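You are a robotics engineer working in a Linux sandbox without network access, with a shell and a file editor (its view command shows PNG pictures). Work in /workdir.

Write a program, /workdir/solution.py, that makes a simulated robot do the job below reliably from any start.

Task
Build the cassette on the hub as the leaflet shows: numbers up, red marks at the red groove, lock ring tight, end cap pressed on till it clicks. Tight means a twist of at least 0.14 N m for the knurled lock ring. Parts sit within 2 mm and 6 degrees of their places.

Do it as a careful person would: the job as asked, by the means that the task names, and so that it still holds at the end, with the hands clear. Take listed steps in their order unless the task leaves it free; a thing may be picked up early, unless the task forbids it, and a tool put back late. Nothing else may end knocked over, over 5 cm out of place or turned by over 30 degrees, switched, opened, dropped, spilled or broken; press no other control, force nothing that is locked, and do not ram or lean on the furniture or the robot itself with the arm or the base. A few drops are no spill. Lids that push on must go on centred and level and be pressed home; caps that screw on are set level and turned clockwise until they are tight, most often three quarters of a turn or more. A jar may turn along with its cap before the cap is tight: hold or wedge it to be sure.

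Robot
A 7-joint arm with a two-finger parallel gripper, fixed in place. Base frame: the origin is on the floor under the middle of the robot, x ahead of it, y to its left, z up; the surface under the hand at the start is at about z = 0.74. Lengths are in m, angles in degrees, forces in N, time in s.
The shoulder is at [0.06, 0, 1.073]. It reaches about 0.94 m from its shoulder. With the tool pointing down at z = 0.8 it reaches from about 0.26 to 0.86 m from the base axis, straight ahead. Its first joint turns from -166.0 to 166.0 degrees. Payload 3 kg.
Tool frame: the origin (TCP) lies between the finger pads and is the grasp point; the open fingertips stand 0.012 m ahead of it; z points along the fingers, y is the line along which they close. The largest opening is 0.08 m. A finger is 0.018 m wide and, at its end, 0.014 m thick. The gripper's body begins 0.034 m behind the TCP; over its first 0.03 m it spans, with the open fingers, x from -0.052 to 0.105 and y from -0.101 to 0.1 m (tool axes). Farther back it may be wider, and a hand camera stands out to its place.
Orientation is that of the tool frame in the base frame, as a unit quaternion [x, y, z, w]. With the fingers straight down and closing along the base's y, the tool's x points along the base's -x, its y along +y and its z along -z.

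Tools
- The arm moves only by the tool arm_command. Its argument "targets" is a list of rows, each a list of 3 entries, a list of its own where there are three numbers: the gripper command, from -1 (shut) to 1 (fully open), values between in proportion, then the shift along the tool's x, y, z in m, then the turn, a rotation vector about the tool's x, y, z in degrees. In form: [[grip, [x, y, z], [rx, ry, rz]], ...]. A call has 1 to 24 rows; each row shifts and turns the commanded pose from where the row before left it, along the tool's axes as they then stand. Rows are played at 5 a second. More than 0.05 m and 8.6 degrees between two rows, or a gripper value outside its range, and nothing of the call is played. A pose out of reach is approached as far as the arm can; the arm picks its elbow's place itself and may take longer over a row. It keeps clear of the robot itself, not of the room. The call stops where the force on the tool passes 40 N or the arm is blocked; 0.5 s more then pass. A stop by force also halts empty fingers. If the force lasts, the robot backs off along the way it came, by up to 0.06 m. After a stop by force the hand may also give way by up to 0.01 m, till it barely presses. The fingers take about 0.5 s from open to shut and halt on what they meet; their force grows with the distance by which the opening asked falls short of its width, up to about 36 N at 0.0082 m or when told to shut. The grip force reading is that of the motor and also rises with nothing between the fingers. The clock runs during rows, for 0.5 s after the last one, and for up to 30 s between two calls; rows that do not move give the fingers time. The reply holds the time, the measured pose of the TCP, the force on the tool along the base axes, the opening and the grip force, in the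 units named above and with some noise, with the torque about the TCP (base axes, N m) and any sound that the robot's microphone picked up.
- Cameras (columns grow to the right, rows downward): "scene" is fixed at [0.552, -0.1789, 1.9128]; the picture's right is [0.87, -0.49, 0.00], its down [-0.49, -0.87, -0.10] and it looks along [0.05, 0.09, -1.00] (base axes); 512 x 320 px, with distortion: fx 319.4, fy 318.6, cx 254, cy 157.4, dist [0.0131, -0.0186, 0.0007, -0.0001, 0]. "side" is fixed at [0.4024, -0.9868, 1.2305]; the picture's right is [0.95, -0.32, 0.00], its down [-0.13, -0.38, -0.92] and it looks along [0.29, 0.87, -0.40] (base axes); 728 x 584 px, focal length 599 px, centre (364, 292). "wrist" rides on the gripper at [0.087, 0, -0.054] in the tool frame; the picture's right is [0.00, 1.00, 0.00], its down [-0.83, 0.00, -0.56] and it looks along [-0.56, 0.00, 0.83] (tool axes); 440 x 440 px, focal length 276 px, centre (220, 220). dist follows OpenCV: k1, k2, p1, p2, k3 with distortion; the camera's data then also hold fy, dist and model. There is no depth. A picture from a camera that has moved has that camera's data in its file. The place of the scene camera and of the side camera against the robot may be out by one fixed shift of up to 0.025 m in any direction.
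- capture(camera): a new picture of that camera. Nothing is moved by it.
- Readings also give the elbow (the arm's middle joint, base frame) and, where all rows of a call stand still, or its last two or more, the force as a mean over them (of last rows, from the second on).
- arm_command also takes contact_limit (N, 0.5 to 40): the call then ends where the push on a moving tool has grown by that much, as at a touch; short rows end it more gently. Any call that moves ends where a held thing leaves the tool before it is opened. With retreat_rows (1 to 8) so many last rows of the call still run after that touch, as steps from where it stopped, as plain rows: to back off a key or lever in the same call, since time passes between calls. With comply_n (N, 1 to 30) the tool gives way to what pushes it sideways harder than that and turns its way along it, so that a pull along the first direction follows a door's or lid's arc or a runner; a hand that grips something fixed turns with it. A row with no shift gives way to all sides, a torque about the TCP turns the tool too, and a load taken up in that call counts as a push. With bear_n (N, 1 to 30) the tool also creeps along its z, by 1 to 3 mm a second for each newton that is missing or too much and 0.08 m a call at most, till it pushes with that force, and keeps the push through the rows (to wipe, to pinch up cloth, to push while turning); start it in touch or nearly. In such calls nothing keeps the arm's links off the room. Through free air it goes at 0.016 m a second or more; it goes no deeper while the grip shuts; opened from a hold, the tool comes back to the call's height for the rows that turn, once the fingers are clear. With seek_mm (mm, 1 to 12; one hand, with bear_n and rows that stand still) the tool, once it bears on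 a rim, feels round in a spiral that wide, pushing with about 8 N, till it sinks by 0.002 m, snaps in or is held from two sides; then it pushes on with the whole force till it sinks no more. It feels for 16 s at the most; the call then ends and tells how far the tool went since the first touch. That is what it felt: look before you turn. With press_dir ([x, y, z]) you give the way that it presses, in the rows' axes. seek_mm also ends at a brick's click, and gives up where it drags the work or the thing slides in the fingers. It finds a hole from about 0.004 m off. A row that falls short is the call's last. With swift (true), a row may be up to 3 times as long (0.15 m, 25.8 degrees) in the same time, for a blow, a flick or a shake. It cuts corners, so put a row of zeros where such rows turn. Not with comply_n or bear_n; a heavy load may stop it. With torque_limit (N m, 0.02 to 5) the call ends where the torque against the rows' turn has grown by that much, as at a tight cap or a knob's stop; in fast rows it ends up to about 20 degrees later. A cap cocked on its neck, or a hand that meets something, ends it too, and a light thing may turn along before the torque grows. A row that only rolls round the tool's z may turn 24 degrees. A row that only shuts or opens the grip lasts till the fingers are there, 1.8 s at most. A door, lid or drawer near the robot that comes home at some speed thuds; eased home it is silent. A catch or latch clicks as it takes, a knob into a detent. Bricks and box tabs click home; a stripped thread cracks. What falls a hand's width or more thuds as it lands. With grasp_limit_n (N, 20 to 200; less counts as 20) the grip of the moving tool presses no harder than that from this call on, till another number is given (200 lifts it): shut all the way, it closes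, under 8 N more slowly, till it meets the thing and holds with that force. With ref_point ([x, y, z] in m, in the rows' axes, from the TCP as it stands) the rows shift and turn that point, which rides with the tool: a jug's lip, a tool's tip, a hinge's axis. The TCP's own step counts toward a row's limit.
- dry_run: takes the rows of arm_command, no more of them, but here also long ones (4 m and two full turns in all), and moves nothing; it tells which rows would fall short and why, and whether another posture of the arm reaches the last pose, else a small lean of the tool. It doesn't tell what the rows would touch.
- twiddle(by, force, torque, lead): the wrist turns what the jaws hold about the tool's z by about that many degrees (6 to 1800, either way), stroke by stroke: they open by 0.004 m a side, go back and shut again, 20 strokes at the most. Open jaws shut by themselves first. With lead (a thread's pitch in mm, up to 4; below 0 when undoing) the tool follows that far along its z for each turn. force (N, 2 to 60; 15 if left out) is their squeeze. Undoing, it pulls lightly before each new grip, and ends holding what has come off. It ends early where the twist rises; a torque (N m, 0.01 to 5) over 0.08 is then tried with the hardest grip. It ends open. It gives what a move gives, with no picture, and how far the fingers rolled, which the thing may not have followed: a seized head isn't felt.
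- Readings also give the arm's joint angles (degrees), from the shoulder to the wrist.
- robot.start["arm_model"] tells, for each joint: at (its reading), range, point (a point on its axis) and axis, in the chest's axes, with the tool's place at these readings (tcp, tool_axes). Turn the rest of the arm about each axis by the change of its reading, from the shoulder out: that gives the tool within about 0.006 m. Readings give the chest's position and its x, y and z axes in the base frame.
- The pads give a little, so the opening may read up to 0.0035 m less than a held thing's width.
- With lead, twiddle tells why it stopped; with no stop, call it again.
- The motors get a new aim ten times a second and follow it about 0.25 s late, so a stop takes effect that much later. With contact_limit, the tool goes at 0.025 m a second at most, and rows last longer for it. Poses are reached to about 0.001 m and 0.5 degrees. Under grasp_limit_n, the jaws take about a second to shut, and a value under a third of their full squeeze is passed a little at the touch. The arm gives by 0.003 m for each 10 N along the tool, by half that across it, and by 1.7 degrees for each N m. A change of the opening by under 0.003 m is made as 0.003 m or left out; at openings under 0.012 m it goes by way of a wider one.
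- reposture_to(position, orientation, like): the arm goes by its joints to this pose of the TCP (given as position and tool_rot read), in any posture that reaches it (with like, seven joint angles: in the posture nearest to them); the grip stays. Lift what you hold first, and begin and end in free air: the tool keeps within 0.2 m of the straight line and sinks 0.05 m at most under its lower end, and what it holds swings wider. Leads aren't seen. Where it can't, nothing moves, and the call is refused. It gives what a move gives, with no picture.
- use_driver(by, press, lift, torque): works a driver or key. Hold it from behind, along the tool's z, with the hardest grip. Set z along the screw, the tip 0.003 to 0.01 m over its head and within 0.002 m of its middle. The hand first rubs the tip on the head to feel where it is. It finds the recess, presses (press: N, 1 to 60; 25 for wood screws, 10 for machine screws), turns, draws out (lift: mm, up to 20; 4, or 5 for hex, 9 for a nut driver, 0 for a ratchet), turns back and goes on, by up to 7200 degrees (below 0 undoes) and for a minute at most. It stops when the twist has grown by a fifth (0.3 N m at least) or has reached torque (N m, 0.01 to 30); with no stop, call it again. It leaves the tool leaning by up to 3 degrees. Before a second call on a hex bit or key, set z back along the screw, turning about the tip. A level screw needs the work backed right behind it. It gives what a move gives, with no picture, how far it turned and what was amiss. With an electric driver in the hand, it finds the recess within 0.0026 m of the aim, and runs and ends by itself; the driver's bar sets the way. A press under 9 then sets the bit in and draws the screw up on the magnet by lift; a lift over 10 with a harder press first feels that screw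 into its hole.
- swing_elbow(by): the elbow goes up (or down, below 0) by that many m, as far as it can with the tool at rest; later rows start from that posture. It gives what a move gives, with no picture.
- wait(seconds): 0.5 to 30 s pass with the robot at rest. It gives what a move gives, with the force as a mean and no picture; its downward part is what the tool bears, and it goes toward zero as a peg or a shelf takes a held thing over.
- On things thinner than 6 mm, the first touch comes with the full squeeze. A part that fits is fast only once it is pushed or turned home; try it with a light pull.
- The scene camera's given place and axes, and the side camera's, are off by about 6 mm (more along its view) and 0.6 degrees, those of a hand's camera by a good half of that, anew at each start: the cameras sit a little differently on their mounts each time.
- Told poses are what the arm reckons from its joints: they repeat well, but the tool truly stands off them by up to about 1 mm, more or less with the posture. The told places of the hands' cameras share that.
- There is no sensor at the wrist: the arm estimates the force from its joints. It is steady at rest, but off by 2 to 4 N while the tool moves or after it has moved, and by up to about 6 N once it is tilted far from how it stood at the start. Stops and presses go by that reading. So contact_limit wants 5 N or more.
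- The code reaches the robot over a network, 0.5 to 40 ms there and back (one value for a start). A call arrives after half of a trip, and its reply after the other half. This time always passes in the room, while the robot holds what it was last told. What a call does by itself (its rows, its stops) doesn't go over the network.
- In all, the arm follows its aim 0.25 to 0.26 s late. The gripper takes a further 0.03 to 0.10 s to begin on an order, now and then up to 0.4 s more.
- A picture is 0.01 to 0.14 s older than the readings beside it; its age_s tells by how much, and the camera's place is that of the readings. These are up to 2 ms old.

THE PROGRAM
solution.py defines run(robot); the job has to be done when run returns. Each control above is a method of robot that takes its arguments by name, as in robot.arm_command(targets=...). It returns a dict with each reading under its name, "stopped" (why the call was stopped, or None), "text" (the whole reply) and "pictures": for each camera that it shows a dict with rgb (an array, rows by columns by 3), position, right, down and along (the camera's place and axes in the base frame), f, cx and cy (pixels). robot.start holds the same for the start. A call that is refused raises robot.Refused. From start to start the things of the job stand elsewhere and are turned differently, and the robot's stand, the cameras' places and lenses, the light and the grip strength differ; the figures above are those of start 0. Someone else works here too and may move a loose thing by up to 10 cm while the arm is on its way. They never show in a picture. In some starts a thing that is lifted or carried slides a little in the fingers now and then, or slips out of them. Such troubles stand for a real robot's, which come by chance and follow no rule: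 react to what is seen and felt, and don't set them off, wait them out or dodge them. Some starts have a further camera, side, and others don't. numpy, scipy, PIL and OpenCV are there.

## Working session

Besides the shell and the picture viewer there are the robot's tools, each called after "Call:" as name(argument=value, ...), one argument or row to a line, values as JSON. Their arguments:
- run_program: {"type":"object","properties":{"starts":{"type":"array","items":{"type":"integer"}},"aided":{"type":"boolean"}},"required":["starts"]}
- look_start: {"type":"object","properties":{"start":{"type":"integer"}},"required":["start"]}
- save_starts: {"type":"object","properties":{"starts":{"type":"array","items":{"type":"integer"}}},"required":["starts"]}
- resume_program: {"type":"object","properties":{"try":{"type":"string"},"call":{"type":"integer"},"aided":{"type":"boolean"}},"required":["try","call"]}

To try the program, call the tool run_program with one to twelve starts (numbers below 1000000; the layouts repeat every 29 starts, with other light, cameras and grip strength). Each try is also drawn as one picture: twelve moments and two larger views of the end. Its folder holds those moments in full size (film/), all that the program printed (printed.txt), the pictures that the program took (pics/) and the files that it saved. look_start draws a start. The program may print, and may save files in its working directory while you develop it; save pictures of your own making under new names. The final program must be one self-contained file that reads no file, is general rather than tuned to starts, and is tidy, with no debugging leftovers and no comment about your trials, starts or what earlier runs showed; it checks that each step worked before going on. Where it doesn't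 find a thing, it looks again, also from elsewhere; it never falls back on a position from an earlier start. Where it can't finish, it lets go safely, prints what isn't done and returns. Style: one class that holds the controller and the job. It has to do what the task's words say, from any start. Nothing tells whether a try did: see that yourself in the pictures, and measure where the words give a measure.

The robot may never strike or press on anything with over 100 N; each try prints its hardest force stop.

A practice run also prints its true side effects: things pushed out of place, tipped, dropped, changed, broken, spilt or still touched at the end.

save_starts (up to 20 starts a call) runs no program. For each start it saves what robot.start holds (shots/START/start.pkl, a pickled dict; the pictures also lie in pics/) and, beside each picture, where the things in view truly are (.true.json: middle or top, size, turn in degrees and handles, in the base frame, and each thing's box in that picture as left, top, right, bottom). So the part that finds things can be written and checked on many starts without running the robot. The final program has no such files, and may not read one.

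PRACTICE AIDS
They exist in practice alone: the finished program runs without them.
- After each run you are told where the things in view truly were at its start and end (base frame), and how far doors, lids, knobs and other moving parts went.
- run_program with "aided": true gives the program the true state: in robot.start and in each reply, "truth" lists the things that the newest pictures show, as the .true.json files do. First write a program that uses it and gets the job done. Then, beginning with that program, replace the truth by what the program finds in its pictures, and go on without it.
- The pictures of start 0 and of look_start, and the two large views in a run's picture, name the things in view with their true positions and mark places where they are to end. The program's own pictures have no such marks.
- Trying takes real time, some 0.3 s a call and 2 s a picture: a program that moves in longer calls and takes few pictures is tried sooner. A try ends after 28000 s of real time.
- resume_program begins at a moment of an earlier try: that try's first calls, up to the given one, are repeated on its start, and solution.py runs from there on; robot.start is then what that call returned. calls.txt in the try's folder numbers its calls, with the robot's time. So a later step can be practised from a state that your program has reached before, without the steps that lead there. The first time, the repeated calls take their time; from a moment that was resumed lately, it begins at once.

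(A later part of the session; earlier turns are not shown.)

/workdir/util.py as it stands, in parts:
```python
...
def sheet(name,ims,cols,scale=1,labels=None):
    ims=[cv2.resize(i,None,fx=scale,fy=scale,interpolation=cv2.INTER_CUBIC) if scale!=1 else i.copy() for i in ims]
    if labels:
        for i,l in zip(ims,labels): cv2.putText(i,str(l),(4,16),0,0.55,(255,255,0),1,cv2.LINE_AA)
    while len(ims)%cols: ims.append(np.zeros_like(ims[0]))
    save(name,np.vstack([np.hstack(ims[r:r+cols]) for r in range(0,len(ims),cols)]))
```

```bash
cd /workdir && cat src/e_find.py
```

```text
# ---------------------------------------------------------------- finding things

def calibrate(pictures):
    """The camera's true mount, from where the fingers show in pictures with different openings."""
    views = [(Record(**{**vars(p), 'camera': CAMERA_MOUNT, 'free': np.pad(p.free[6:-6, 6:-6] | 1, 6)}),
              fingers_outline(p.opening)) for p in pictures]
    tries = CAMERA_MOUNT @ np.concatenate([around(shift(z=z), 10, 0.8) for z in range(-20, 21, 2)]) @ inv(CAMERA_MOUNT)
    scores = np.mean([agreements(picture, outline, tries) for picture, outline in views], 0)
    fingers = fit(views, tries[scores.argmax()], (5, 5, 5, 0.1, 0.1, 0.1))
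    return inv(fingers) @ CAMERA_MOUNT, np.mean([agreement(*view, fingers) for view in views])


def edges_of(part, pose, picture):
    """The outline that a part shows in a picture."""
    if part.tube is None:
        return part.outline
    eye = apply(inv(pose), picture.camera[:3, 3])
    edges = tube_outline(*part.tube, eye)
    if part is LOCK_RING and eye[2] < -part.thickness:
        thread = [circle(radius, -part.thickness) for radius in (14.6, part.tube[1])]
        return np.vstack([edges[norm(edges[:, :2], axis=1) > 15], *thread])
    return edges


def refine(pictures, part, pose, play, windows=(3, 2, 1.5)):
    return fit([(picture, edges_of(part, pose, picture)) for picture in pictures], pose, play, windows)


def match(pictures, part, pose):
    return np.mean([agreement(picture, edges_of(part, pose, picture), pose) for picture in pictures])


def candidates(picture, part, plane, reach, count, finest=0.8):
    """(score, pose) where the part's rim matches best on a pose's xy plane, within reach of its origin."""
    scale = max(0.8, finest, (picture.camera - plane)[2, 3] / picture.focal * 0.8)
    steps = np.arange(-reach - part.radius, reach + part.radius, scale)
    grid = np.dstack(np.broadcast_arrays(steps[None], steps[:, None], 0))
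    pixels = project(picture, apply(plane, grid))
    grain = grain_of(sample(picture.tones, pixels)) * in_sight(picture, pixels)[..., None]
    half = int(part.radius / scale) + 2
    yaws = np.arange(8) * 45 / part.teeth if part.teeth else [0]
    scores = []
    for yaw in yaws:
        rim = turned(part.rim, [yaw])
        column, row = (rim[:, :2] / scale + half).round().astype(int).T
        kernel = np.zeros((2 * half + 1, 2 * half + 1, 2), np.float32)
        np.add.at(kernel, (row, column), np.stack([rim[:, 4] ** 2 - rim[:, 3] ** 2, -2 * rim[:, 3] * rim[:, 4]], 1))
        scores.append(sum(cv2.filter2D(grain[..., i], -1, kernel[..., i], borderType=cv2.BORDER_CONSTANT)
                          for i in (0, 1)) / len(rim))
    best = np.max(scores, 0) * (norm(grid, axis=2) < reach)
    peaks = np.argwhere((best == cv2.dilate(best, np.ones((11, 11)))) & (best > 0.12))
    peaks = sorted(map(tuple, peaks), key=lambda peak: -best[peak])[:count]
    return [(best[peak], plane @ level(grid[peak], yaws[np.argmax([score[peak] for score in scores])]))
            for peak in peaks]


def mark_redness(picture, pose):
    """How red the place of a sprocket's mark shows."""
    return redness(tones_at(picture, pose, [[r, y, 0] for r in (19.3, 20.3) for y in (-0.5, 0.5)])).mean()


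def shows_mark(picture, part, pose):
    return max(mark_redness(picture, pose @ turn(Z, 360 * tooth / part.teeth)) for tooth in range(part.teeth)) > 0.22


def turn_to_mark(picture, part, pose):
    """Among the turns that map the rim onto itself, the one that also fits the spokes and the red mark."""
    angles = np.arange(part.teeth) * 360 / part.teeth if part.teeth else np.arange(0, 60, 1.5)
    poses = np.array([pose @ turn(Z, angle) for angle in angles])
    scores = agreement(picture, part.outline, poses)
    if part.teeth:
        scores += 3 * np.array([mark_redness(picture, each) for each in poses])
    return poses[scores.argmax()]


def has_colour(picture, part, pose, shown=slice(None)):
    if part is HUB:
        return np.mean(blueness(tones_at(picture, pose, circle(42, TABLE + 8 - HUB_RIM)[:, :3])) > 0.04) > 0.45
    band, inside, outside = (np.median(tones_at(picture, pose, circle(radius)[shown, :3]), 0)
                             for radius in (part.band, part.band - 7, part.radius + 4))
    return part.colour(band, max(inside.mean(), outside.mean(), 0.78 * picture.white))


def is_match(score, part, pose):
    """Whether a score is good enough; less will do down on the table, where the hub casts its shadow."""
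    return score > part.least - 0.08 * (pose[2, 3] < BOARD + 5 or lean(pose) > 30 and pose[2, 3] < ON_PEG + 4)


def find(picture, part, plane, reach):
    """Every sighting of the part lying on a pose's xy plane, within reach of its origin; the best first."""
    found = []
    for _, pose in candidates(picture, part, plane, reach, part.count * 2 + 4):
        pose = fit([(picture, part.rim)], pose, (3, 3, 1, 0.01, 0.01, 3), (2, 1.5))
        if not part.round:
            pose = turn_to_mark(picture, part, pose)
        pose = refine([picture], part, pose, (2, 2, 1, 0.01, 0.01, 2), (1.5,))
        score = match([picture], part, pose)
        if is_match(score, part, pose) and has_colour(picture, part, pose):
            found.append(Record(part=part, pose=pose, score=score, picture=picture, upturned=False))
    return sorted(found, key=lambda seen: -seen.score)


def tilted(part, place, steepest):
    """Planes through a place at the tilts that a fallen part may have; closer together for a large part."""
    step = min(9, 430 / part.radius)
    return [shift(*place) @ turn((i, j, 0), step) for i in range(-11, 12) for j in range(-11, 12)
            if np.hypot(i, j) * step < steepest]


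def hunches(picture, part, planes, reach, count):
    """Rough poses that a fallen part may have on or near the planes, the likeliest first."""
    poses, pixels = [], []
    found = [each for plane in planes for each in candidates(picture, part, plane, reach, count)]
    for score, pose in sorted(found, key=lambda each: -each[0]):
        pixel = project(picture, pose[:3, 3])
        if score > (0.36 if part.round else 0.3) and all(norm(pixel - other) > 7 for other in pixels):
            poses.append(fit([(picture, part.rim)], pose, (3, 3, 5, 8, 8, 3)))
            pixels.append(pixel)
    return poses[:count]


def patches(picture, part, z):
    """The middle pixels of patches with the colour of the lock ring or end cap and about its size at this height."""
    coloured = part.colour(picture.tones, None) & (picture.free > 0)
    stats = cv2.connectedComponentsWithStats(coloured.astype(np.uint8))[2][1:]
    size = stats[:, 4] / (2 * part.radius * picture.focal / (picture.camera[2, 3] - z)) ** 2
    return [stats[i, :2] + (stats[i, 2:4] - 1) / 2 for i in np.argsort(abs(np.log(size / 0.7))) if 0.15 < size[i] < 3]


def tumbled(pictures, part, place):
    """Poses of the lock ring or end cap, pointing every way from where the pictures place its colour."""
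    across, eyes = [], [picture.camera[:3, 3] for picture in pictures]
    for picture, eye in zip(pictures, eyes):
        rays = [on_plane(picture, pixel, place[2]) - eye for pixel in patches(picture, part, place[2])]
        if not rays:
            return []
        ray = min(rays, key=lambda ray: norm(eye + ray - place))
        across.append(np.eye(3) - np.outer(ray, ray) / (ray @ ray))
    middle = np.linalg.solve(sum(across) + 1e-6 * np.eye(3), sum(each @ eye for each, eye in zip(across, eyes)))
    return [level(middle, yaw) @ turn(Y, tilt) @ shift(z=part.thickness / 2)
            for tilt in range(0, 181 if part is LOCK_RING else 91, 18)
            for yaw in np.arange(0, 360, 20 / (np.sin(np.radians(tilt)) + 0.01))]


def settle(pictures, part, place, spread=0):
    """The part's pose at any tilt, near a place or up to spread over or under it, from close pictures."""
    def merit(pose):
        """A tall part that lies on its side or head shows the edges of other poses too, so it is given a lead."""
        coloured = any(has_colour(picture, part, pose) for picture in pictures)
        return match(pictures, part, pose) * coloured + 0.08 * (lean(pose) > 120) + 0.05 * (abs(lean(pose) - 90) < 6)

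    play, windows = (3, 3, 4, 8, 8, 3), (5, 4, 3, 2, 1.5)
    poses = [level(place)] + [refine(pictures, part, refine(pictures, part, pose, play, (7, 6, 5)), play, windows)
                              for pose in (tumbled(pictures, part, place) if part.tall else [])]
    for lifts, steepest in (((-7, 7), 41), (np.arange(-spread - 8, spread + 9, 8), 66)):
        for picture in pictures:
            ray = (place - picture.camera[:3, 3]) / (place - picture.camera[:3, 3])[2] if not spread else Z
            found = [each for z in lifts for plane in tilted(part, place + ray * z, steepest)
                     for each in candidates(picture, part, plane, 14, 1, part.radius / 42)]
            for _, pose in sorted(found, key=lambda each: -each[0])[:4]:
                pose = fit([(picture, part.rim)], pose, play, (4, 3, 2))
                pose = refine([picture], part, pose if part.round else turn_to_mark(picture, part, pose), play)
                poses.append(refine(pictures, part, pose, play, windows))
        if max(map(merit, poses)) > part.least + 0.08:
            break
    return max(poses, key=merit)


def is_toppled(seen):
    return seen.upturned or seen.part.tall and lean(seen.pose) > 45


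def pitch_to_right(seen, held):
    """The hand's pitch at which a part that has this pose in the tool stands the right way up."""
    pitch = pitch_for(held[:3, 2] * (-1 if seen.upturned else 1))
    return (pitch + 60) % 180 - 60 if seen.part is END_CAP else pitch  # the cap's ends are alike


def sort_out(sightings, apart=22):
    """Gives each place to the part that matches it best, the best first."""
    kept = []
    for seen in sorted(sightings, key=lambda seen: -seen.score - 0.3 * (not seen.part.round)):
        if all(norm(seen.pose[:2, 3] - other.pose[:2, 3]) > apart for other in kept):
            kept.append(seen)
    return kept


def hub_in(picture, hub, part=None, reach=1.8):
    """The hub as this picture places it: the arm's own errors differ a little from posture to posture."""
    hub = best_pose(picture, hub_outline(picture, hub, part), around(hub, reach, 0.3))
    return fit([(picture, hub_outline(picture, hub, part))], hub, (2, 2, 0.05, 0.01, 0.01, 0.01), (1.5, 1, 1))


def shows_seated(picture, part, hub, top):
    """Whether the part shows level and centred on the hub, at the height of its seat."""
    seat = (hub_in(picture, hub) if top < 0 else hub) @ shift(z=top)
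    eye, outline = apply(inv(seat), picture.camera[:3, 3]), edges_of(part, seat, picture)
    shown = slice(None)
    if top < 0 and part.round:
        shown = past_body(circle(part.band), eye, -top)
        if shown.sum() < 16 or part is SPACER and mark_redness(picture, seat @ shift(z=-part.thickness)) > 0.28:
            return False
        outline = outline[past_body(outline, eye, -top) & (norm(outline[:, :2], axis=1) > part.band)]
    tries = [around(seat @ turn(Z, angle), 1.2, 0.3) for angle in (range(0, 60, 2) if part is GUARD else [0])]
    play = 1.5, 1.5, 1 if part.round else 4, 0.5, 0.5, 2
    pose = fit([(picture, outline)], best_pose(picture, outline, tries), play)
    off, score = (inv(seat) @ pose)[:3, 3], agreement(picture, outline, pose)
    print('    seat', off.round(1), turn_vector(inv(seat) @ pose).round(1), 'sc %.2f' % score, has_colour(picture, part, pose, shown))  #D
    centred = norm(off[:2]) < (1.6 if top < 1 else 2.6) and -3.5 < off[2] < part.proud
    return score > (0.42 if part.round else 0.31) and centred and has_colour(picture, part, pose, shown)


def groove_angle(picture, hub):
    """The heading of the red groove on the side of the splined body that faces the camera, and how red it is."""
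    angles = heading(picture.camera[:3, 3] - hub[:3, 3]) + np.arange(-70, 70.1, 0.5)
    wall = np.array([circle(16.3, z, angles=angles)[:, :3] for z in np.arange(-30, -4)]) + hub[:3, 3]
    red = np.median(redness(sample(picture.tones, project(picture, wall))), 0)
    groove = (red > (red.max() + np.median(red)) / 2) & (abs(angles - angles[red.argmax()]) < 30)
    return angles[groove].mean(), red.max() - np.median(red)


def hue_of(tones):
    return tones / (tones.mean(-1, keepdims=True) + 1e-3)


def bare(picture, points, table_hue):
    """Which of the points show as bare table."""
    pixels = project(picture, points)
    return (norm(hue_of(sample(picture.tones, pixels)) - table_hue, axis=-1) < 0.11) & in_sight(picture, pixels)
```

View /workdir/runs/048_start159/film.png

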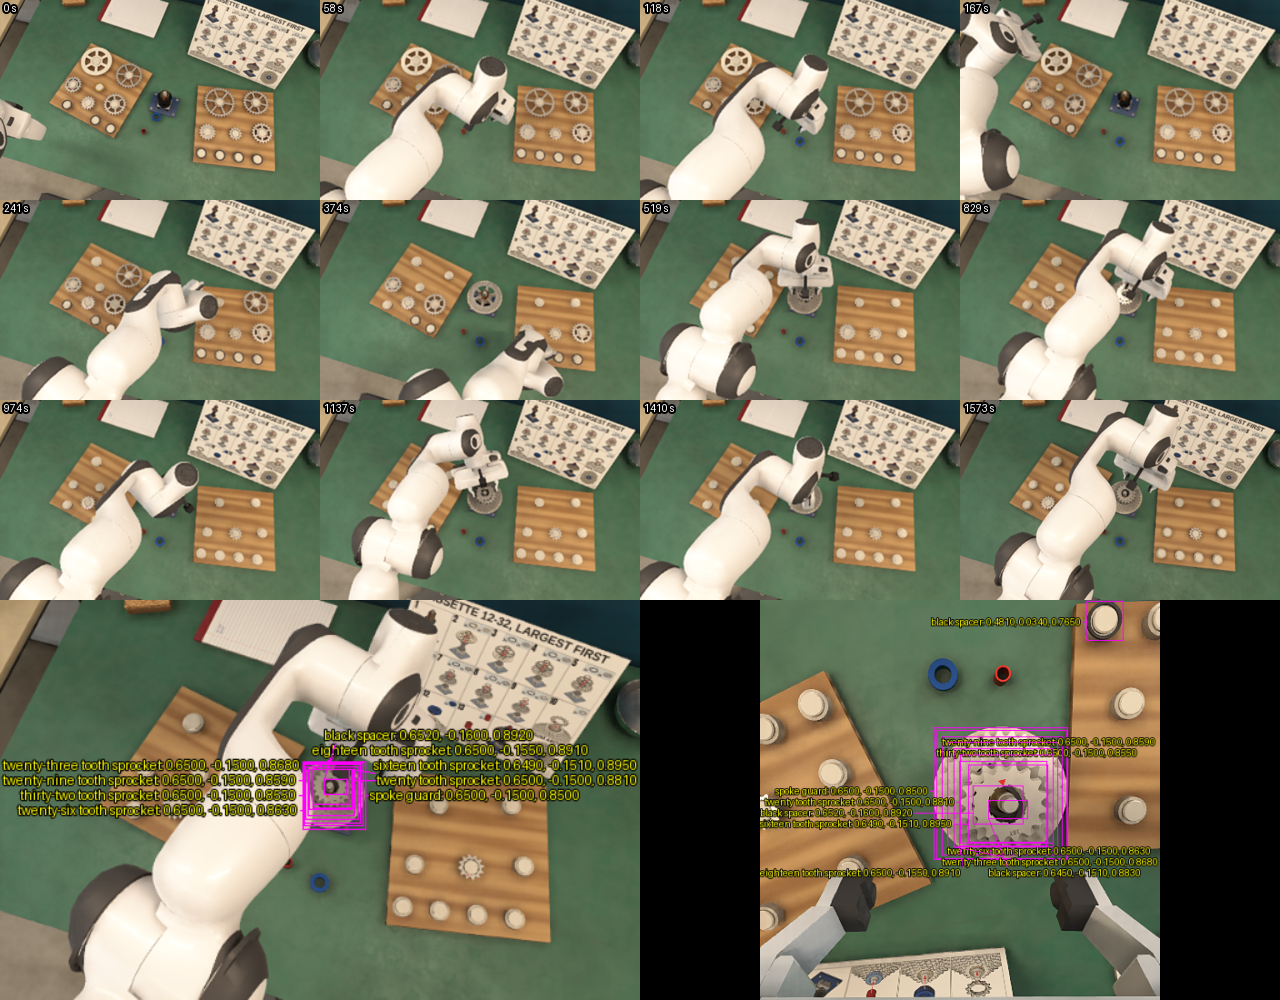

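```bash
cd /workdir && head -c 1500 runs/048_start159/calls.txt; echo; ls runs/048_start159/pics | head -8; grep -n -i -E "stop|thud|left the|heard|snap" runs/048_start159/calls.txt | cut -c1-220 | head -60
```

```text
1 1.9 s reposture_to
2 1.9 s capture
3 4.4 s reposture_to
4 4.4 s capture
5 6.2 s reposture_to
6 6.2 s capture
7 8.3 s arm_command
8 8.3 s capture
9 9.6 s arm_command
10 9.6 s capture
11 13.8 s arm_command
12 15.8 s reposture_to
13 16.7 s arm_command
14 16.7 s capture
15 17.8 s arm_command
16 19.0 s reposture_to
17 19.9 s arm_command
18 19.9 s capture
19 21.0 s arm_command
20 22.4 s reposture_to
21 23.4 s arm_command
22 23.4 s capture
23 24.4 s arm_command
24 25.9 s reposture_to
25 26.8 s arm_command
26 26.8 s capture
27 50.5 s arm_command
28 51.6 s reposture_to
29 52.3 s arm_command
30 52.3 s capture
31 58.1 s reposture_to
32 59.0 s arm_command
33 63.5 s arm_command
34 63.5 s capture
35 65.5 s arm_command
36 66.6 s reposture_to
37 67.5 s arm_command
38 72.0 s arm_command
39 72.0 s capture
40 79.9 s arm_command
41 81.3 s reposture_to
42 82.0 s arm_command
43 82.0 s capture
44 83.4 s arm_command
45 84.9 s reposture_to
46 86.4 s reposture_to
47 88.3 s arm_command
48 88.3 s capture
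49 89.4 s arm_command
50 89.4 s capture
51 93.0 s arm_command
52 94.3 s arm_command
53 95.6 s arm_command
54 96.5 s arm_command
55 96.5 s capture
56 101.7 s arm_command
57 103.9 s arm_command
58 105.2 s arm_command
59 106.5 s arm_command
60 108.9 s arm_command
61 112.2 s reposture_to
62 112.9 s arm_command
63 112.9 s capture
64 118.5 s reposture_to
65 119.4 s arm_command
66 124.1 s arm_command
67 124.1 s capture
68 126.1 s arm_command
69 127.0 s reposture_to
70 128.0 s arm_command
71 132.7 s arm_comma
000_scene.json
000_scene.png
000_side.json
000_side.png
000_wrist.json
000_wrist.png
002_wrist.json
002_wrist.png
```

```bash
cd /workdir && cat src/d_parts.py && cat src/b_pic.py
```

```text
# ---------------------------------------------------------------- the parts

TABLE = 740.0           # the table's top, and the board, its pegs and the hub as they stand on it
BOARD = TABLE + 12
ON_PEG = TABLE + 26
HUB_RIM = TABLE + 149.5
LOW_CORNER = np.array([-9.0, 0, 12])  # of a fingertip, when the hand leans


def leaning_grip(angle, reach, depth, pitch=30):
    """A tool pose in a part's frame that dips the fingertips' low corners under its top face.

    Held so, a part can be set on the hub with the fingers clear of the stack, and the camera looks down its bore.
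    """
    return turn(Z, angle) @ shift(reach, 0, -depth) @ hand(0, pitch) @ shift(*-LOW_CORNER)


def depth_of(grip):
    return -apply(grip, [LOW_CORNER, LOW_CORNER * [-1, 1, 1]])[:, 2].min()


def rim_grips(angles, thickness=1.8):
    """(drawback, tool pose) across a flat part, which lies as near the middle of the pads as each depth allows.

    The shallow ones are for a part that lies flat on something; upright fingers take it best.
    """
    kinds = [(drawback, pitch, depth) for drawback, pitch in ((0, 30), (0.3, 43)) for depth in (13, 11, 7.2, 6.2)]
    kinds += [(1.2, 2, 6.2), (1.5, 57, 6.2)]
    kinds += [(drawback, pitch, thickness + 0.7) for drawback, pitch in ((0, 2), (0.9, 30), (1.3, 43), (1.8, 57))]
    grips = []
    for drawback, pitch, depth in kinds:
        sin, cos, up = np.sin(np.radians(pitch)), np.cos(np.radians(pitch)), depth - 1
        reach = max(1, min((9 - up * sin) / cos, (up * cos - min(2.3, 0.6 * up)) / sin))
        grips += [(drawback + 18 / (depth + 3), leaning_grip(angle, reach, depth, pitch)) for angle in angles]
    return grips


def spoke_grips(inner, depth):
    """(drawback, tool pose) that pinch a spoke outside this radius: deep, or down to what the part lies on."""
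    out = depth * np.sqrt(3)
    kinds = [(0, out, depth, 30), (1.2, out, 2.5, heading((out, 2))), (1.8, 6, 2.5, 30), (2, 6, 2.5, 43)]
    return [(drawback, leaning_grip(angle, inner + out, *rest))
            for drawback, out, *rest in kinds for angle in range(0, 360, 60)]


def side_grips(depth, middle, pad, toppled):
    """(drawback, tool pose) with the pads on both sides of a tall round part; the first is upright.

    Those at the pitches for a toppled part bring this point of the pads to the part's middle.
    """
    kinds = [(0, depth, 0, 8.5 * Z)] + [(1.5, min(depth, 5), pitch, 8.5 * Z) for pitch in (-10, -20, 15, 30, 42)]
    kinds += [(3, middle, pitch, np.array(pad)) for pitch in toppled]
    return [(drawback, shift(z=-down) @ hand(angle, pitch) @ shift(*-point))
            for drawback, down, pitch, point in kinds for angle in range(0, 360, 15)]


def make_part(name, radius, rim, **traits):
    """A part; the traits that need a word:

    width: what the jaws read when they hold it; opening, squeeze: what is asked of them before and then.
    least: how well a picture has to match it; rights_from: the lean from which it settles upright by itself.
    proud: how far over its seat it may show; slack, slide: how exactly the fingers have to land, and where to go then.
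    """
    usual = dict(outline=rim, tube=None, teeth=0, round=False, count=1, thickness=1.8, lies_at=ON_PEG, pinched=False,
                 band=radius - 2, colour=lambda band, beside: True, least=0.45, slack=1.5, slide=None, proud=2.2,
                 rights_from=76)
    part = Record(name=name, radius=radius, rim=rim, **{**usual, **traits})
    part.squeeze = traits.get('squeeze', max(part.width - (15 if part.teeth else 7), 0))
    part.tall = part.thickness > 5
    return part


def sprocket(teeth, **traits):
    tip = 6.35 / np.sin(np.pi / teeth) + 2.1
    rim = teeth_outline(teeth, tip)
    outline = np.vstack([rim, windows_outline(21.9, tip - 11.8, 3.8)]) if teeth >= 18 else rim
    return make_part(f'{teeth}T sprocket', tip, rim, outline=outline, teeth=teeth, **traits)


def by_spoke(inner, depth):
    return dict(grips=spoke_grips(inner, depth), width=6, opening=13, pinched=True, squeeze=0)


def by_rim(width, angles, thickness=1.8):
    return dict(grips=rim_grips(angles, thickness), width=width, opening=min(width + 12, 80), rights_from=81)


def round_part(name, outer, inner, height, **traits):
    return make_part(name, outer, np.vstack([circle(outer), circle(inner)]), round=True, tube=(outer, inner, height),
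                     band=(outer + inner) / 2, least=0.55, **{'thickness': height, **traits})


GUARD = make_part('spoke guard', 70.5, circle(70.5, 0, 60), **{**by_spoke(29.6, 6), 'width': 10.6, 'opening': 19},
                  outline=np.vstack([circle(70.5, 0, 60), windows_outline(28.3, 51.3, 6.2)]))
SHIM = round_part('gold shim', 21.4, 17.6, 1.8, width=41.8, opening=52, grips=rim_grips(range(0, 360, 20)),
                  colour=lambda band, beside: yellowness(band) > 0.17 and redness(band) < 0.25)
SPACER = round_part('spacer', 21.45, 17.6, 2.25, width=41.2, opening=52, count=7,
                    grips=rim_grips(range(0, 360, 20), 2.25),
                    colour=lambda band, beside: (band.mean() < 0.75 * beside and np.ptp(band) < 0.36 * band.mean()
                                                 and yellowness(band) < 0.17 and blueness(band) < 0.1))
SPROCKETS = [sprocket(32, **by_spoke(23.4, 8)), sprocket(29, **by_spoke(23.4, 7)), sprocket(26, **by_spoke(23.3, 5.5)),
             sprocket(23, **by_spoke(22.7, 3.5)),
             sprocket(20, width=6, opening=10, pinched=True, squeeze=0, slack=0.6, slide=(1, 0, -0.6),
                      grips=[(0, leaning_grip(angle, 23, 2, 40)) for angle in range(0, 360, 60)]),
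             sprocket(18, **by_rim(73.6, range(15, 360, 30))), sprocket(16, **by_rim(66.2, range(10, 360, 20))),
             sprocket(14, **by_rim(58.1, range(10, 360, 20))),
             sprocket(12, **by_rim(50.4, range(10, 360, 20), 3), thickness=4.1, lies_at=ON_PEG + 2.3, proud=1.2)]
LOCK_RING = round_part('lock ring', 19.7, 10.95, 7.3, width=37.1, opening=50, thickness=13.6, lies_at=TABLE + 13.6,
                       grips=side_grips(3.5, 3.7, (-6.5, 0, 10), (-150, -133, -110, -90, -60, -45, 70, 90)),
                       colour=lambda band, beside: blueness(band) > 0.12)
END_CAP = round_part('end cap', 10, 7.4, 20.5, width=19.2, opening=34, lies_at=TABLE + 20.5, rights_from=3,
                     grips=side_grips(6.5, 10.2, (-3, 0, 9), (-125, -110, -90, 55, 70, 90)),
                     colour=lambda band, beside: redness(band) > 0.18)
HUB = make_part('hub', 16.2, np.vstack([circle(16.15), circle(14.65), circle(9.05)]), round=True, count=8, width=0)


def release_height(part):
    """Where its top face stands over the hub's rim when the splines have taken it."""
    return 1.0 if part.thickness > 4 else -2.2


def leaflet():
    """The parts in their order, each with the height of its top face over the hub's rim."""
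    steps, top = [(GUARD, -38.8), (SHIM, -35.8)], -35.8
    stack = [part for each in SPROCKETS[:-2] for part in (each, SPACER)] + SPROCKETS[-2:]
    for part in stack:
        top += part.thickness
        steps.append((part, top))
    return steps + [(LOCK_RING, 9.3), (END_CAP, 23.2)]


# ---------------------------------------------------------------- pictures

CAMERA_MOUNT = shift(86.6, 0, -54.2) @ turn(Y, -34.22) @ turn(Z, 90)

# One finger in the tool's axes, with y counted from its pad: the blocks that hide the view, and its clear edges.
FINGER_BLOCKS = [np.array([[x, y, z] for x in (-10, 10) for y in (-1.5, 15.5) for z in (-7, 12.5)]),
                 np.array([[x, y, z] for x in (-11, 11) for y, z in ((7, -5), (17, -5), (8, -34), (35, -34))])]
FINGER_EDGES = np.array([[8.8, 2.0, 9.6, 9.14, 13.0, 9.71], [8.7, 9.24, 8.51, 8.9, 9.2, -3.95],
                         [8.63, 14.39, 8.44, 8.98, 14.35, -4.01], [7.99, 7.93, -5.64, -6.5, 7.92, -5.61],
                         [-8.27, 6.49, -5.53, -8.04, 0.82, -5.5], [8.96, 16.38, -6.78, 9.91, 22.78, -17.88],
                         [9.17, 8.59, -7.15, 9.98, 16.43, -20.4], [-9.22, 8.7, -7.12, -9.62, 13.9, -16.44]])


def make_picture(shot, tool, opening, mount=CAMERA_MOUNT):
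    """A wrist picture, placed by the tool's reading and the camera's calibrated mount."""
    tones = cv2.GaussianBlur(np.sqrt(shot['rgb'].astype(np.float32)), (0, 0), 0.7)
    picture = Record(tones=tones, opening=opening, tool=tool, camera=tool @ mount, focal=shot['f'],
                     centre=np.array([shot['cx'], shot['cy']]), white=np.percentile(tones, 99.5))
    free = np.zeros(tones.shape[:2], np.uint8)
    free[3:-3, 3:-3] = 1
    for side in (1, -1):
        for block in FINGER_BLOCKS:
            corners = project(picture, apply(tool, (block + Y * opening / 2) * [1, side, 1]))
            cv2.fillConvexPoly(free, cv2.convexHull(corners.round().astype(np.int32)), 0)
    picture.free = free
    return picture


def project(picture, points):
    seen = apply(inv(picture.camera), points)
    return seen[..., :2] / np.maximum(seen[..., 2:], 1) * picture.focal + picture.centre


def on_plane(picture, pixel, z):
    """The point at height z that a pixel shows."""
    ray = picture.camera[:3, :3] @ [*(np.asarray(pixel) - picture.centre) / picture.focal, 1]
    return picture.camera[:3, 3] + ray * (z - picture.camera[2, 3]) / ray[2]


def in_line(picture, pose, z):
    """The point at height z on the line of sight to a pose."""
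    return on_plane(picture, project(picture, pose[:3, 3]), z)


def middle_of(picture, z):
    """The level plane at height z, from the point in the middle of the picture."""
    return level(on_plane(picture, picture.centre, z))


def sample(image, pixels, mode=cv2.INTER_LINEAR):
    grid = pixels.reshape(-1, pixels.shape[-2], 2).astype(np.float32)
    return cv2.remap(image, grid, None, mode).reshape(pixels.shape[:-1] + image.shape[2:])


def in_sight(picture, pixels):
    return sample(picture.free, pixels, cv2.INTER_NEAREST) > 0


def grain_of(tones):
    """For each pixel, twice the direction of its edge as a vector that is long where the edge is clear."""
    dx, dy = (cv2.Sobel(tones, cv2.CV_32F, *order, scale=1 / 8) for order in ((1, 0), (0, 1)))
    xx, xy, yy = (cv2.GaussianBlur((a * b).sum(2), (0, 0), 0.6) for a, b in ((dx, dx), (dx, dy), (dy, dy)))
    return np.dstack([xx - yy, 2 * xy]) / (xx + yy + 0.15)[..., None]


def outline_pixels(picture, outline, poses):
    """Where an outline shows at one or many poses, and its normals there."""
    rotation, place = np.swapaxes(poses[..., :3, :3], -1, -2), poses[..., None, :3, 3]
    points = outline[:, :3] @ rotation + place
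    pixels = project(picture, points)
    along = project(picture, points + 0.1 * outline[:, 3:] @ rotation) - pixels
    along /= norm(along, axis=-1, keepdims=True) + 1e-9
    return points, pixels, along[..., ::-1] * [1, -1]


def agreement(picture, outline, poses):
    """How well the picture's edges run along an outline at each pose: 0 by chance, 1 at best."""
    if not hasattr(picture, 'grain'):
        picture.grain = grain_of(picture.tones)
    _, pixels, normals = outline_pixels(picture, outline, np.asarray(poses))
    grain, seen = sample(picture.grain, pixels), in_sight(picture, pixels)
    nx, ny = normals[..., 0], normals[..., 1]
    match = grain[..., 0] * (nx * nx - ny * ny) + grain[..., 1] * 2 * nx * ny
    return (match * seen).sum(-1) / np.maximum(seen.sum(-1), 0.5 * len(outline))


def agreements(picture, outline, poses):
    return np.concatenate([agreement(picture, outline, poses[i:i + 1000]) for i in range(0, len(poses), 1000)])


def best_pose(picture, outline, poses):
    poses = np.reshape(poses, (-1, 4, 4))
    return poses[agreements(picture, outline, poses).argmax()]


def around(pose, reach, step):
    """The pose shifted over a level grid."""
    steps = np.arange(-reach, reach + step / 2, step)
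    return np.array([shift(x, y) for x in steps for y in steps]) @ pose


def nearest_edges(picture, pixels, normals, window):
    """The distance along each normal to the likeliest edge within the window, and its weight."""
    steps = np.arange(-window - 1, window + 1.01, 0.5)
    profile = sample(picture.tones, pixels[:, None] + normals[:, None] * steps[:, None], cv2.INTER_CUBIC)
    slope = norm(profile[:, 2:] - profile[:, :-2], axis=2)
    before, here, after, steps = slope[:, :-2], slope[:, 1:-1], slope[:, 2:], steps[2:-2]
    merit = here * (here >= after) * (here > before) * np.exp(-0.5 * (steps / window) ** 2)
    pick = np.arange(len(pixels)), merit.argmax(1)
    bend = np.minimum(before[pick] - 2 * here[pick] + after[pick], -1e-6)
    found = (merit[pick] > 0.3) & in_sight(picture, pixels)
    distance = steps[pick[1]] + 0.25 * (before[pick] - after[pick]) / bend
    return distance * found, np.minimum(here[pick], 1) * found


def fit(views, pose, play, windows=(3, 2, 1.5)):
    """Refines a pose on the edges of (picture, outline) pairs.

    play says how far it may be off along, and about, its own axes.
    """
    start, change = pose, np.zeros(6)
    axes = np.kron(np.eye(2), pose[:3, :3])
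    stiffness = axes @ np.diag(0.5 / np.square(play)) @ axes.T
    scale = np.array([1, 1, 1, *np.radians([1, 1, 1])])
    for window in windows:
        slopes, gaps, weights = [], [], []
        for picture, outline in views:
            points, pixels, normals = outline_pixels(picture, outline, pose)
            gap, weight = nearest_edges(picture, pixels, normals, window)
            slope = np.stack([((project(picture, points + 0.1 * axis) - pixels) * normals).sum(1) * 10
                              for axis in (X, Y, Z)], 1)
            slopes.append(np.hstack([slope, np.cross(points - pose[:3, 3], slope)]) * scale)
            gaps.append(gap)
            weights.append(weight)
        slope, gap, weight = np.vstack(slopes), np.concatenate(gaps), np.concatenate(weights) ** 2
        gap = gap + slope @ change
        for softness in (2, 1, 0.6, 0.4, 0.4, 0.4):
            trust = weight / (1 + ((gap - slope @ change) / softness) ** 2)
            change = np.linalg.solve(slope.T * trust @ slope + stiffness, slope.T * trust @ gap)
        pose = pose_of(turn(change[3:])[:3, :3] @ start[:3, :3], start[:3, 3] + change[:3])
    return pose
```

```bash
cd /workdir && cat runs/048_start159/pics/002_wrist.json; echo; cat dbg.py; cat vw.py; cat src/z_dbg.py; ls runs/048_start159/pics | grep png | tr '\n' ' '; sed -n 325,470p runs/048_start159/calls.txt | awk '{printf "%s:%s:%s ", $1,$2,substr($4,1,3)}'
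```

```text
{"position": [0.4597, 0.2113, 1.1692], "right": [-0.472, 0.8817, 0.0018], "down": [0.8473, 0.453, 0.2773], "along": [0.2436, 0.1324, -0.9608], "f": 275.9, "cx": 220.0, "cy": 220.0, "age_s": 0.047}
from util import *
from lib import *
np.set_printoptions(precision=2,suppress=True,linewidth=200)
def pic(run,i):
    f=glob.glob(f'/workdir/runs/{run}/c{int(i):03d}_*.pkl')[0]; d=pickle.load(open(f,'rb'))
    sh=d['shot']; tool=d['tool'] if 'tool' in d else pose_of(Rotation.from_matrix(np.array([sh['right'],sh['down'],sh['along']]).T).as_matrix(),1000*np.array(sh['position']))@inv(CAMERA_MOUNT)
    p=make_picture(sh,tool,d['opening'],d['mount']); p.d=d; return p
def draw(p,outline,pose,im=None,k=2,col=(0,255,0)):
    im=cv2.resize(p.d['shot']['rgb'],None,fx=k,fy=k,interpolation=cv2.INTER_CUBIC) if im is None else im
    for u in outline_pixels(p,outline,pose)[1]: cv2.circle(im,tuple((((u+.5)*k-.5)*16).round().astype(int)),16,col,-1,cv2.LINE_AA,4)
    return im
import sys
from util import *
def ims(run,ids,crop=(40,420,30,410)):
    out=[];lab=[]
    for i in ids:
        f=glob.glob(f'/workdir/runs/{run}/c{int(i):03d}_*.pkl')[0]; d=pickle.load(open(f,'rb'))
        out.append(d['shot']['rgb'][crop[0]:crop[1],crop[2]:crop[3]]); lab.append(run[:3]+run[9:]+' '+f.split('/')[-1][:-4])
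    return out,lab
if __name__=='__main__':
    I=[];L=[]; cols=4; sc=1; crop=(40,420,30,410)
    for a in sys.argv[1:]:
        if a.startswith('cols='): cols=int(a[5:]); continue
        if a.startswith('sc='): sc=float(a[3:]); continue
        if a.startswith('crop='): crop=tuple(map(int,a[5:].split(','))); continue
        run,ids=a.split(':'); i,l=ims(run,ids.split(','),crop); I+=i;L+=l
    sheet('v',I,cols,sc,L)


import pickle as _pk, sys as _sys, builtins as _b
_log = open('log.txt', 'w')
def print(*a, **k):
    _b.print(*a, **k, file=_log); _log.flush()
    if str(a[0]).startswith(('Stopped', 'The cassette')): _b.print(*a)
np.set_printoptions(suppress=True, linewidth=200)
_n = [0]
def _shoot(self):
    rep = self.robot.capture(camera='wrist')
    f = _sys._getframe(1)
    while f.f_code.co_name in ('look', 'look_at'): f = f.f_back
    name = 'c%03d_%02d_%s' % (_n[0], self.done, f.f_code.co_name); _n[0] += 1
    _pk.dump(dict(shot=rep['pictures']['wrist'], opening=self.opening, tool=self.tool, mount=self.mount, hub=self.hub, truth=rep.get('truth'), joints=self.reply['joint angles']), open(name + '.pkl', 'wb'))
    print('      [%s]' % name[:4], end='')
    return rep['pictures']['wrist'], self.tool, self.opening
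CassetteBuilder.shoot = _shoot
000_scene.png 000_side.png 000_wrist.png 002_wrist.png 004_wrist.png 007_wrist.png 009_wrist.png 011_wrist.png 016_wrist.png 021_wrist.png 025_wrist.png 030_wrist.png 035_wrist.png 041_wrist.png 047_wrist.png 052_wrist.png 058_wrist.png 060_wrist.png 066_wrist.png 076_wrist.png 081_wrist.png 088_wrist.png 093_wrist.png 098_wrist.png 1000_wrist.png 1002_wrist.png 1004_wrist.png 1006_wrist.png 1008_wrist.png 1010_wrist.png 1012_wrist.png 1014_wrist.png 1016_wrist.png 1024_wrist.png 1028_wrist.png 1032_wrist.png 104_wrist.png 110_wrist.png 112_wrist.png 117_wrist.png 120_wrist.png 122_wrist.png 124_wrist.png 129_wrist.png 134_wrist.png 136_wrist.png 142_wrist.png 144_wrist.png 146_wrist.png 149_wrist.png 152_wrist.png 157_wrist.png 160_wrist.png 165_wrist.png 167_wrist.png 169_wrist.png 172_wrist.png 175_wrist.png 180_wrist.png 182_wrist.png 188_wrist.png 190_wrist.png 192_wrist.png 195_wrist.png 198_wrist.png 203_wrist.png 205_wrist.png 211_wrist.png 213_wrist.png 215_wrist.png 217_wrist.png 221_wrist.png 226_wrist.png 228_wrist.png 233_wrist.png 236_wrist.png 238_wrist.png 240_wrist.png 243_wrist.png 249_wrist.png 251_wrist.png 256_wrist.png 258_wrist.png 260_wrist.png 263_wrist.png 266_wrist.png 272_wrist.png 274_wrist.png 280_wrist.png 282_wrist.png 284_wrist.png 286_wrist.png 289_wrist.png 295_wrist.png 297_wrist.png 302_wrist.png 304_wrist.png 306_wrist.png 308_wrist.png 311_wrist.png 317_wrist.png 319_wrist.png 324_wrist.png 326_wrist.png 328_wrist.png 330_wrist.png 334_wrist.png 339_wrist.png 341_wrist.png 349_wrist.png 351_wrist.png 354_wrist.png 356_wrist.png 359_wrist.png 364_wrist.png 366_wrist.png 371_wrist.png 374_wrist.png 376_wrist.png 378_wrist.png 381_wrist.png 386_wrist.png 388_wrist.png 393_wrist.png 396_wrist.png 398_wrist.png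 400_wrist.png 403_wrist.png 408_wrist.png 410_wrist.png 415_wrist.png 418_wrist.png 420_wrist.png 422_wrist.png 425_wrist.png 430_wrist.png 432_wrist.png 437_wrist.png 439_wrist.png 441_wrist.png 444_wrist.png 446_wrist.png 448_wrist.png 450_wrist.png 452_wrist.png 454_wrist.png 456_wrist.png 463_wrist.png 468_wrist.png 472_wrist.png 476_wrist.png 480_wrist.png 485_wrist.png 487_wrist.png 497_wrist.png 501_wrist.png 506_wrist.png 508_wrist.png 518_wrist.png 522_wrist.png 529_wrist.png 531_wrist.png 541_wrist.png 545_wrist.png 551_wrist.png 553_wrist.png 560_wrist.png 569_wrist.png 573_wrist.png 579_wrist.png 581_wrist.png 590_wrist.png 594_wrist.png 600_wrist.png 602_wrist.png 611_wrist.png 615_wrist.png 621_wrist.png 626_wrist.png 630_wrist.png 636_wrist.png 638_wrist.png 648_wrist.png 652_wrist.png 658_wrist.png 660_wrist.png 669_wrist.png 673_wrist.png 678_wrist.png 683_wrist.png 688_wrist.png 693_wrist.png 695_wrist.png 700_wrist.png 702_wrist.png 704_wrist.png 706_wrist.png 708_wrist.png 711_wrist.png 713_wrist.png 715_wrist.png 717_wrist.png 719_wrist.png 726_wrist.png 730_wrist.png 734_wrist.png 738_wrist.png 742_wrist.png 748_wrist.png 750_wrist.png 755_wrist.png 757_wrist.png 759_wrist.png 761_wrist.png 763_wrist.png 765_wrist.png 767_wrist.png 769_wrist.png 771_wrist.png 773_wrist.png 780_wrist.png 784_wrist.png 788_wrist.png 792_wrist.png 796_wrist.png 802_wrist.png 804_wrist.png 810_wrist.png 812_wrist.png 814_wrist.png 816_wrist.png 818_wrist.png 820_wrist.png 822_wrist.png 824_wrist.png 826_wrist.png 828_wrist.png 835_wrist.png 839_wrist.png 843_wrist.png 847_wrist.png 851_wrist.png 857_wrist.png 859_wrist.png 865_wrist.png 867_wrist.png 869_wrist.png 871_wrist.png 873_wrist.png 875_wrist.png 877_wrist.png 879_wrist.png 881_wrist.png 883_wrist.png 890_wrist.png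 894_wrist.png 898_wrist.png 902_wrist.png 906_wrist.png 912_wrist.png 914_wrist.png 926_wrist.png 930_wrist.png 935_wrist.png 937_wrist.png 943_wrist.png 945_wrist.png 947_wrist.png 949_wrist.png 951_wrist.png 953_wrist.png 955_wrist.png 957_wrist.png 959_wrist.png 961_wrist.png 969_wrist.png 973_wrist.png 977_wrist.png 981_wrist.png 985_wrist.png 990_wrist.png 992_wrist.png 998_wrist.png 325:479.5:arm 326:479.5:cap 327:480.2:arm 328:480.2:cap 329:482.6:arm 330:484.4:arm 331:485.7:arm 332:486.6:arm 333:486.6:cap 334:490.6:arm 335:490.6:cap 336:492.3:arm 337:492.3:cap 338:496.5:arm 339:496.5:cap 340:498.1:arm 341:499.4:arm 342:499.4:cap 343:501.5:arm 344:502.6:arm 345:505.1:rep 346:507.2:arm 347:507.2:cap 348:508.1:arm 349:508.1:cap 350:510.6:arm 351:511.7:arm 352:513.0:arm 353:513.9:arm 354:513.9:cap 355:518.5:arm 356:518.5:cap 357:520.6:arm 358:520.6:cap 359:525.0:arm 360:525.0:cap 361:526.8:arm 362:528.1:arm 363:528.1:cap 364:531.0:arm 365:532.1:arm 366:535.2:rep 367:537.0:arm 368:537.0:cap 369:537.7:arm 370:537.7:cap 371:540.1:arm 372:541.4:arm 373:542.7:arm 374:543.6:arm 375:543.6:cap 376:547.9:arm 377:547.9:cap 378:549.7:arm 379:549.7:cap 380:553.9:arm 381:553.9:cap 382:556.0:arm 383:556.9:arm 384:556.9:cap 385:559.3:arm 386:560.5:arm 387:562.9:rep 388:564.8:arm 389:564.8:cap 390:565.8:arm 391:565.8:cap 392:567.9:arm 393:569.2:arm 394:570.5:arm 395:571.4:arm 396:571.4:cap 397:574.6:arm 398:574.6:cap 399:576.5:arm 400:576.5:cap 401:580.9:arm 402:580.9:cap 403:582.3:arm 404:582.3:cap 405:587.5:arm 406:587.5:cap 407:589.1:arm 408:589.1:cap 409:595.0:arm 410:595.0:cap 411:596.5:arm 412:596.5:cap 413:602.2:arm 414:602.2:cap 415:604.2:arm 416:605.4:arm 417:606.5:arm 418:607.4:arm 419:608.5:rep 420:609.4:arm 421:609.4:cap 422:610.4:arm 423:611.5:rep 424:612.4:arm 425:612.4:cap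 426:613.4:arm 427:614.4:rep 428:615.3:arm 429:615.3:cap 430:616.4:arm 431:617.3:rep 432:618.0:arm 433:618.0:cap 434:618.7:arm 435:619.6:rep 436:620.3:arm 437:620.3:cap 438:634.1:arm 439:634.9:arm 440:636.2:rep 441:637.1:arm 442:637.1:cap 443:637.9:arm 444:637.9:cap 445:640.1:arm 446:641.4:arm 447:642.5:arm 448:643.6:arm 449:644.7:arm 450:645.8:arm 451:647.1:rep 452:647.8:arm 453:647.8:cap 454:648.5:arm 455:649.4:rep 456:650.1:arm 457:650.1:cap 458:664.4:arm 459:665.1:arm 460:666.5:rep 461:667.4:arm 462:667.4:cap 463:668.4:arm 464:668.4:cap 465:670.5:arm 466:676.4:arm 467:678.4:arm 468:679.5:arm 469:680.6:arm 470:681.7:arm 
```

```bash
cd /workdir && cat util.py | head -40; cat > vp.py <<'E'
import sys
from util import *
run=sys.argv[1]; ids=sys.argv[2].split(','); cols=int(sys.argv[3]) if len(sys.argv)>3 else 5
crop=tuple(map(int,sys.argv[4].split(','))) if len(sys.argv)>4 else (40,420,30,410)
sc=float(sys.argv[5]) if len(sys.argv)>5 else 0.8
I=[cv2.imread(f'runs/{run}/pics/{int(i):03d}_wrist.png')[crop[0]:crop[1],crop[2]:crop[3],::-1].copy() for i in ids]
sheet('v',I,cols,sc,ids)
E
python3 vp.py 048_start159 356,359,364,366,371,374,376,378,381,386,388,393,396,398,400,403,408,410,415,418,420,422,425,430,432 5 60,400,50,390 0.85
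```

```text
import pickle, json, numpy as np, cv2
def load(s): return pickle.load(open(f'/workdir/shots/{s}/start.pkl','rb'))
def save(name,rgb,scale=1,interp=cv2.INTER_CUBIC):
    if scale!=1: rgb=cv2.resize(rgb,None,fx=scale,fy=scale,interpolation=interp)
    cv2.imwrite(f'/workdir/tmp/{name}.png',rgb[...,::-1] if rgb.ndim==3 else rgb)
np.set_printoptions(precision=4,suppress=True,linewidth=200)
def ray(c,uv):
    uv=np.atleast_2d(np.array(uv,float))
    K=np.array([[c['f'],0,c['cx']],[0,c.get('fy',c['f']),c['cy']],[0,0,1]])
    n=cv2.undistortPoints(uv[:,None],K,np.array(c.get('dist',np.zeros(5)),float))[:,0]
    d=n[:,:1]*c['right']+n[:,1:]*c['down']+c['along']
    return d/np.linalg.norm(d,axis=1,keepdims=True)
def tri(obs):
    A=np.zeros((3,3));b=np.zeros(3)
    for c,uv in obs:
        d=ray(c,uv)[0];M=np.eye(3)-np.outer(d,d);A+=M;b+=M@c['position']
    return np.linalg.solve(A,b)
def onz(c,uv,z):
    d=ray(c,uv); return c['position']+d*((z-c['position'][2])/d[:,2])[:,None]
def proj(c,P):
    P=np.asarray(P,float)-c['position']
    x=P@c['right'];y=P@c['down'];z=P@c['along']
    x=x/z;y=y/z
    if 'dist' in c:
        k1,k2,p1,p2,k3=c['dist'];r=x*x+y*y;q=1+k1*r+k2*r*r+k3*r**3
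        x,y=x*q+2*p1*x*y+p2*(r+2*x*x),y*q+p1*(r+2*y*y)+2*p2*x*y
    return np.stack([c['f']*x+c['cx'],c.get('fy',c['f'])*y+c['cy']],-1)
def ortho(c,xy,z,half,res):
    n=int(round(2*half/res)); g=(np.arange(n)-(n-1)/2)*res
    X,Y=np.meshgrid(g,-g)
    uv=proj(c,np.stack([X+xy[0],Y+xy[1],np.full_like(X,z)],-1)).astype(np.float32)
    return cv2.remap(c['rgb'],uv[...,0],uv[...,1],cv2.INTER_CUBIC)
import glob
def caps(run):
    out={}
    for f in sorted(glob.glob(f'/workdir/runs/{run}/c[0-9]*.pkl')):
        d=pickle.load(open(f,'rb')); out[f.split('/')[-1][1:-4]]=list(d['pictures'].values())[0]
    return out
def sheet(name,ims,cols,scale=1,labels=None):
    ims=[cv2.resize(i,None,fx=scale,fy=scale,interpolation=cv2.INTER_CUBIC) if scale!=1 else i.copy() for i in ims]
```

View /workdir/tmp/v.png

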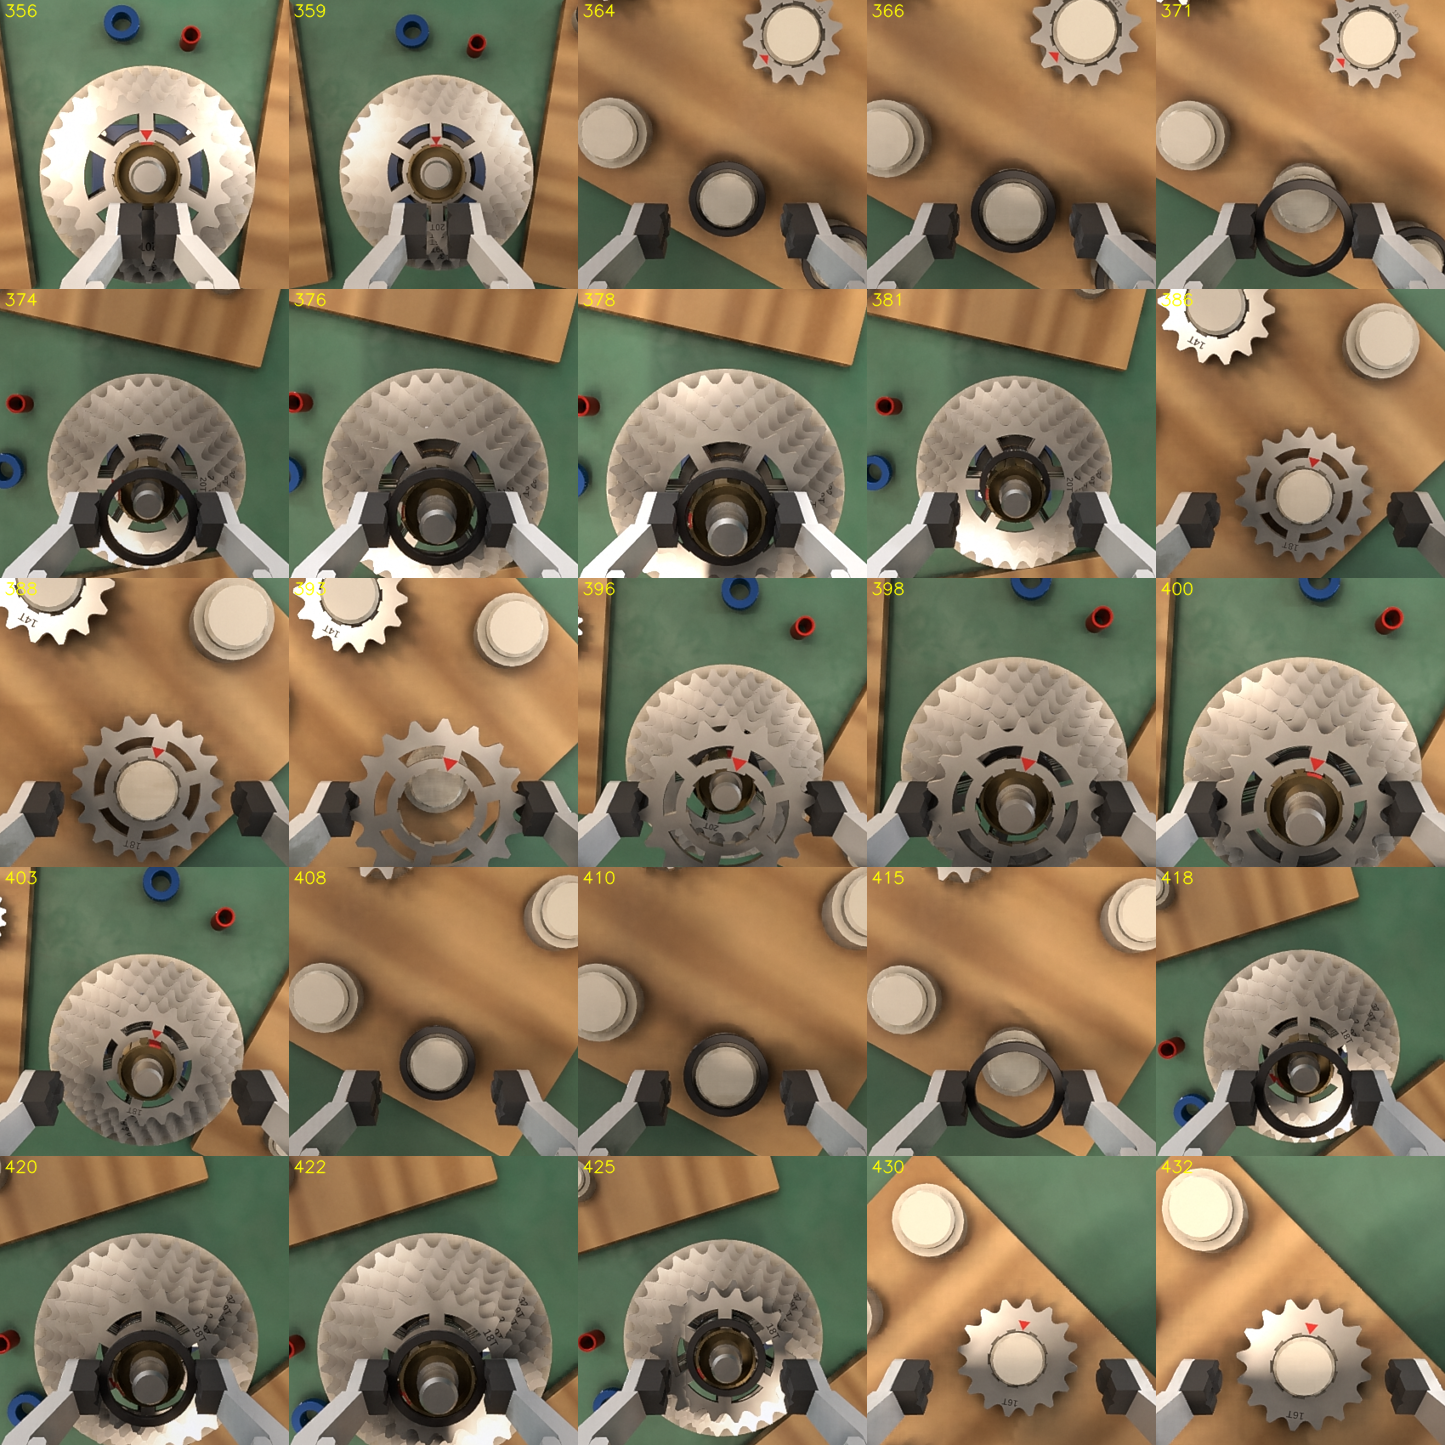

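```bash
cd /workdir && python3 vp.py 048_start159 359,381,403,418,420,422,425,437,439 3 130,400,85,355 1.8
```

```text
(no output)
```

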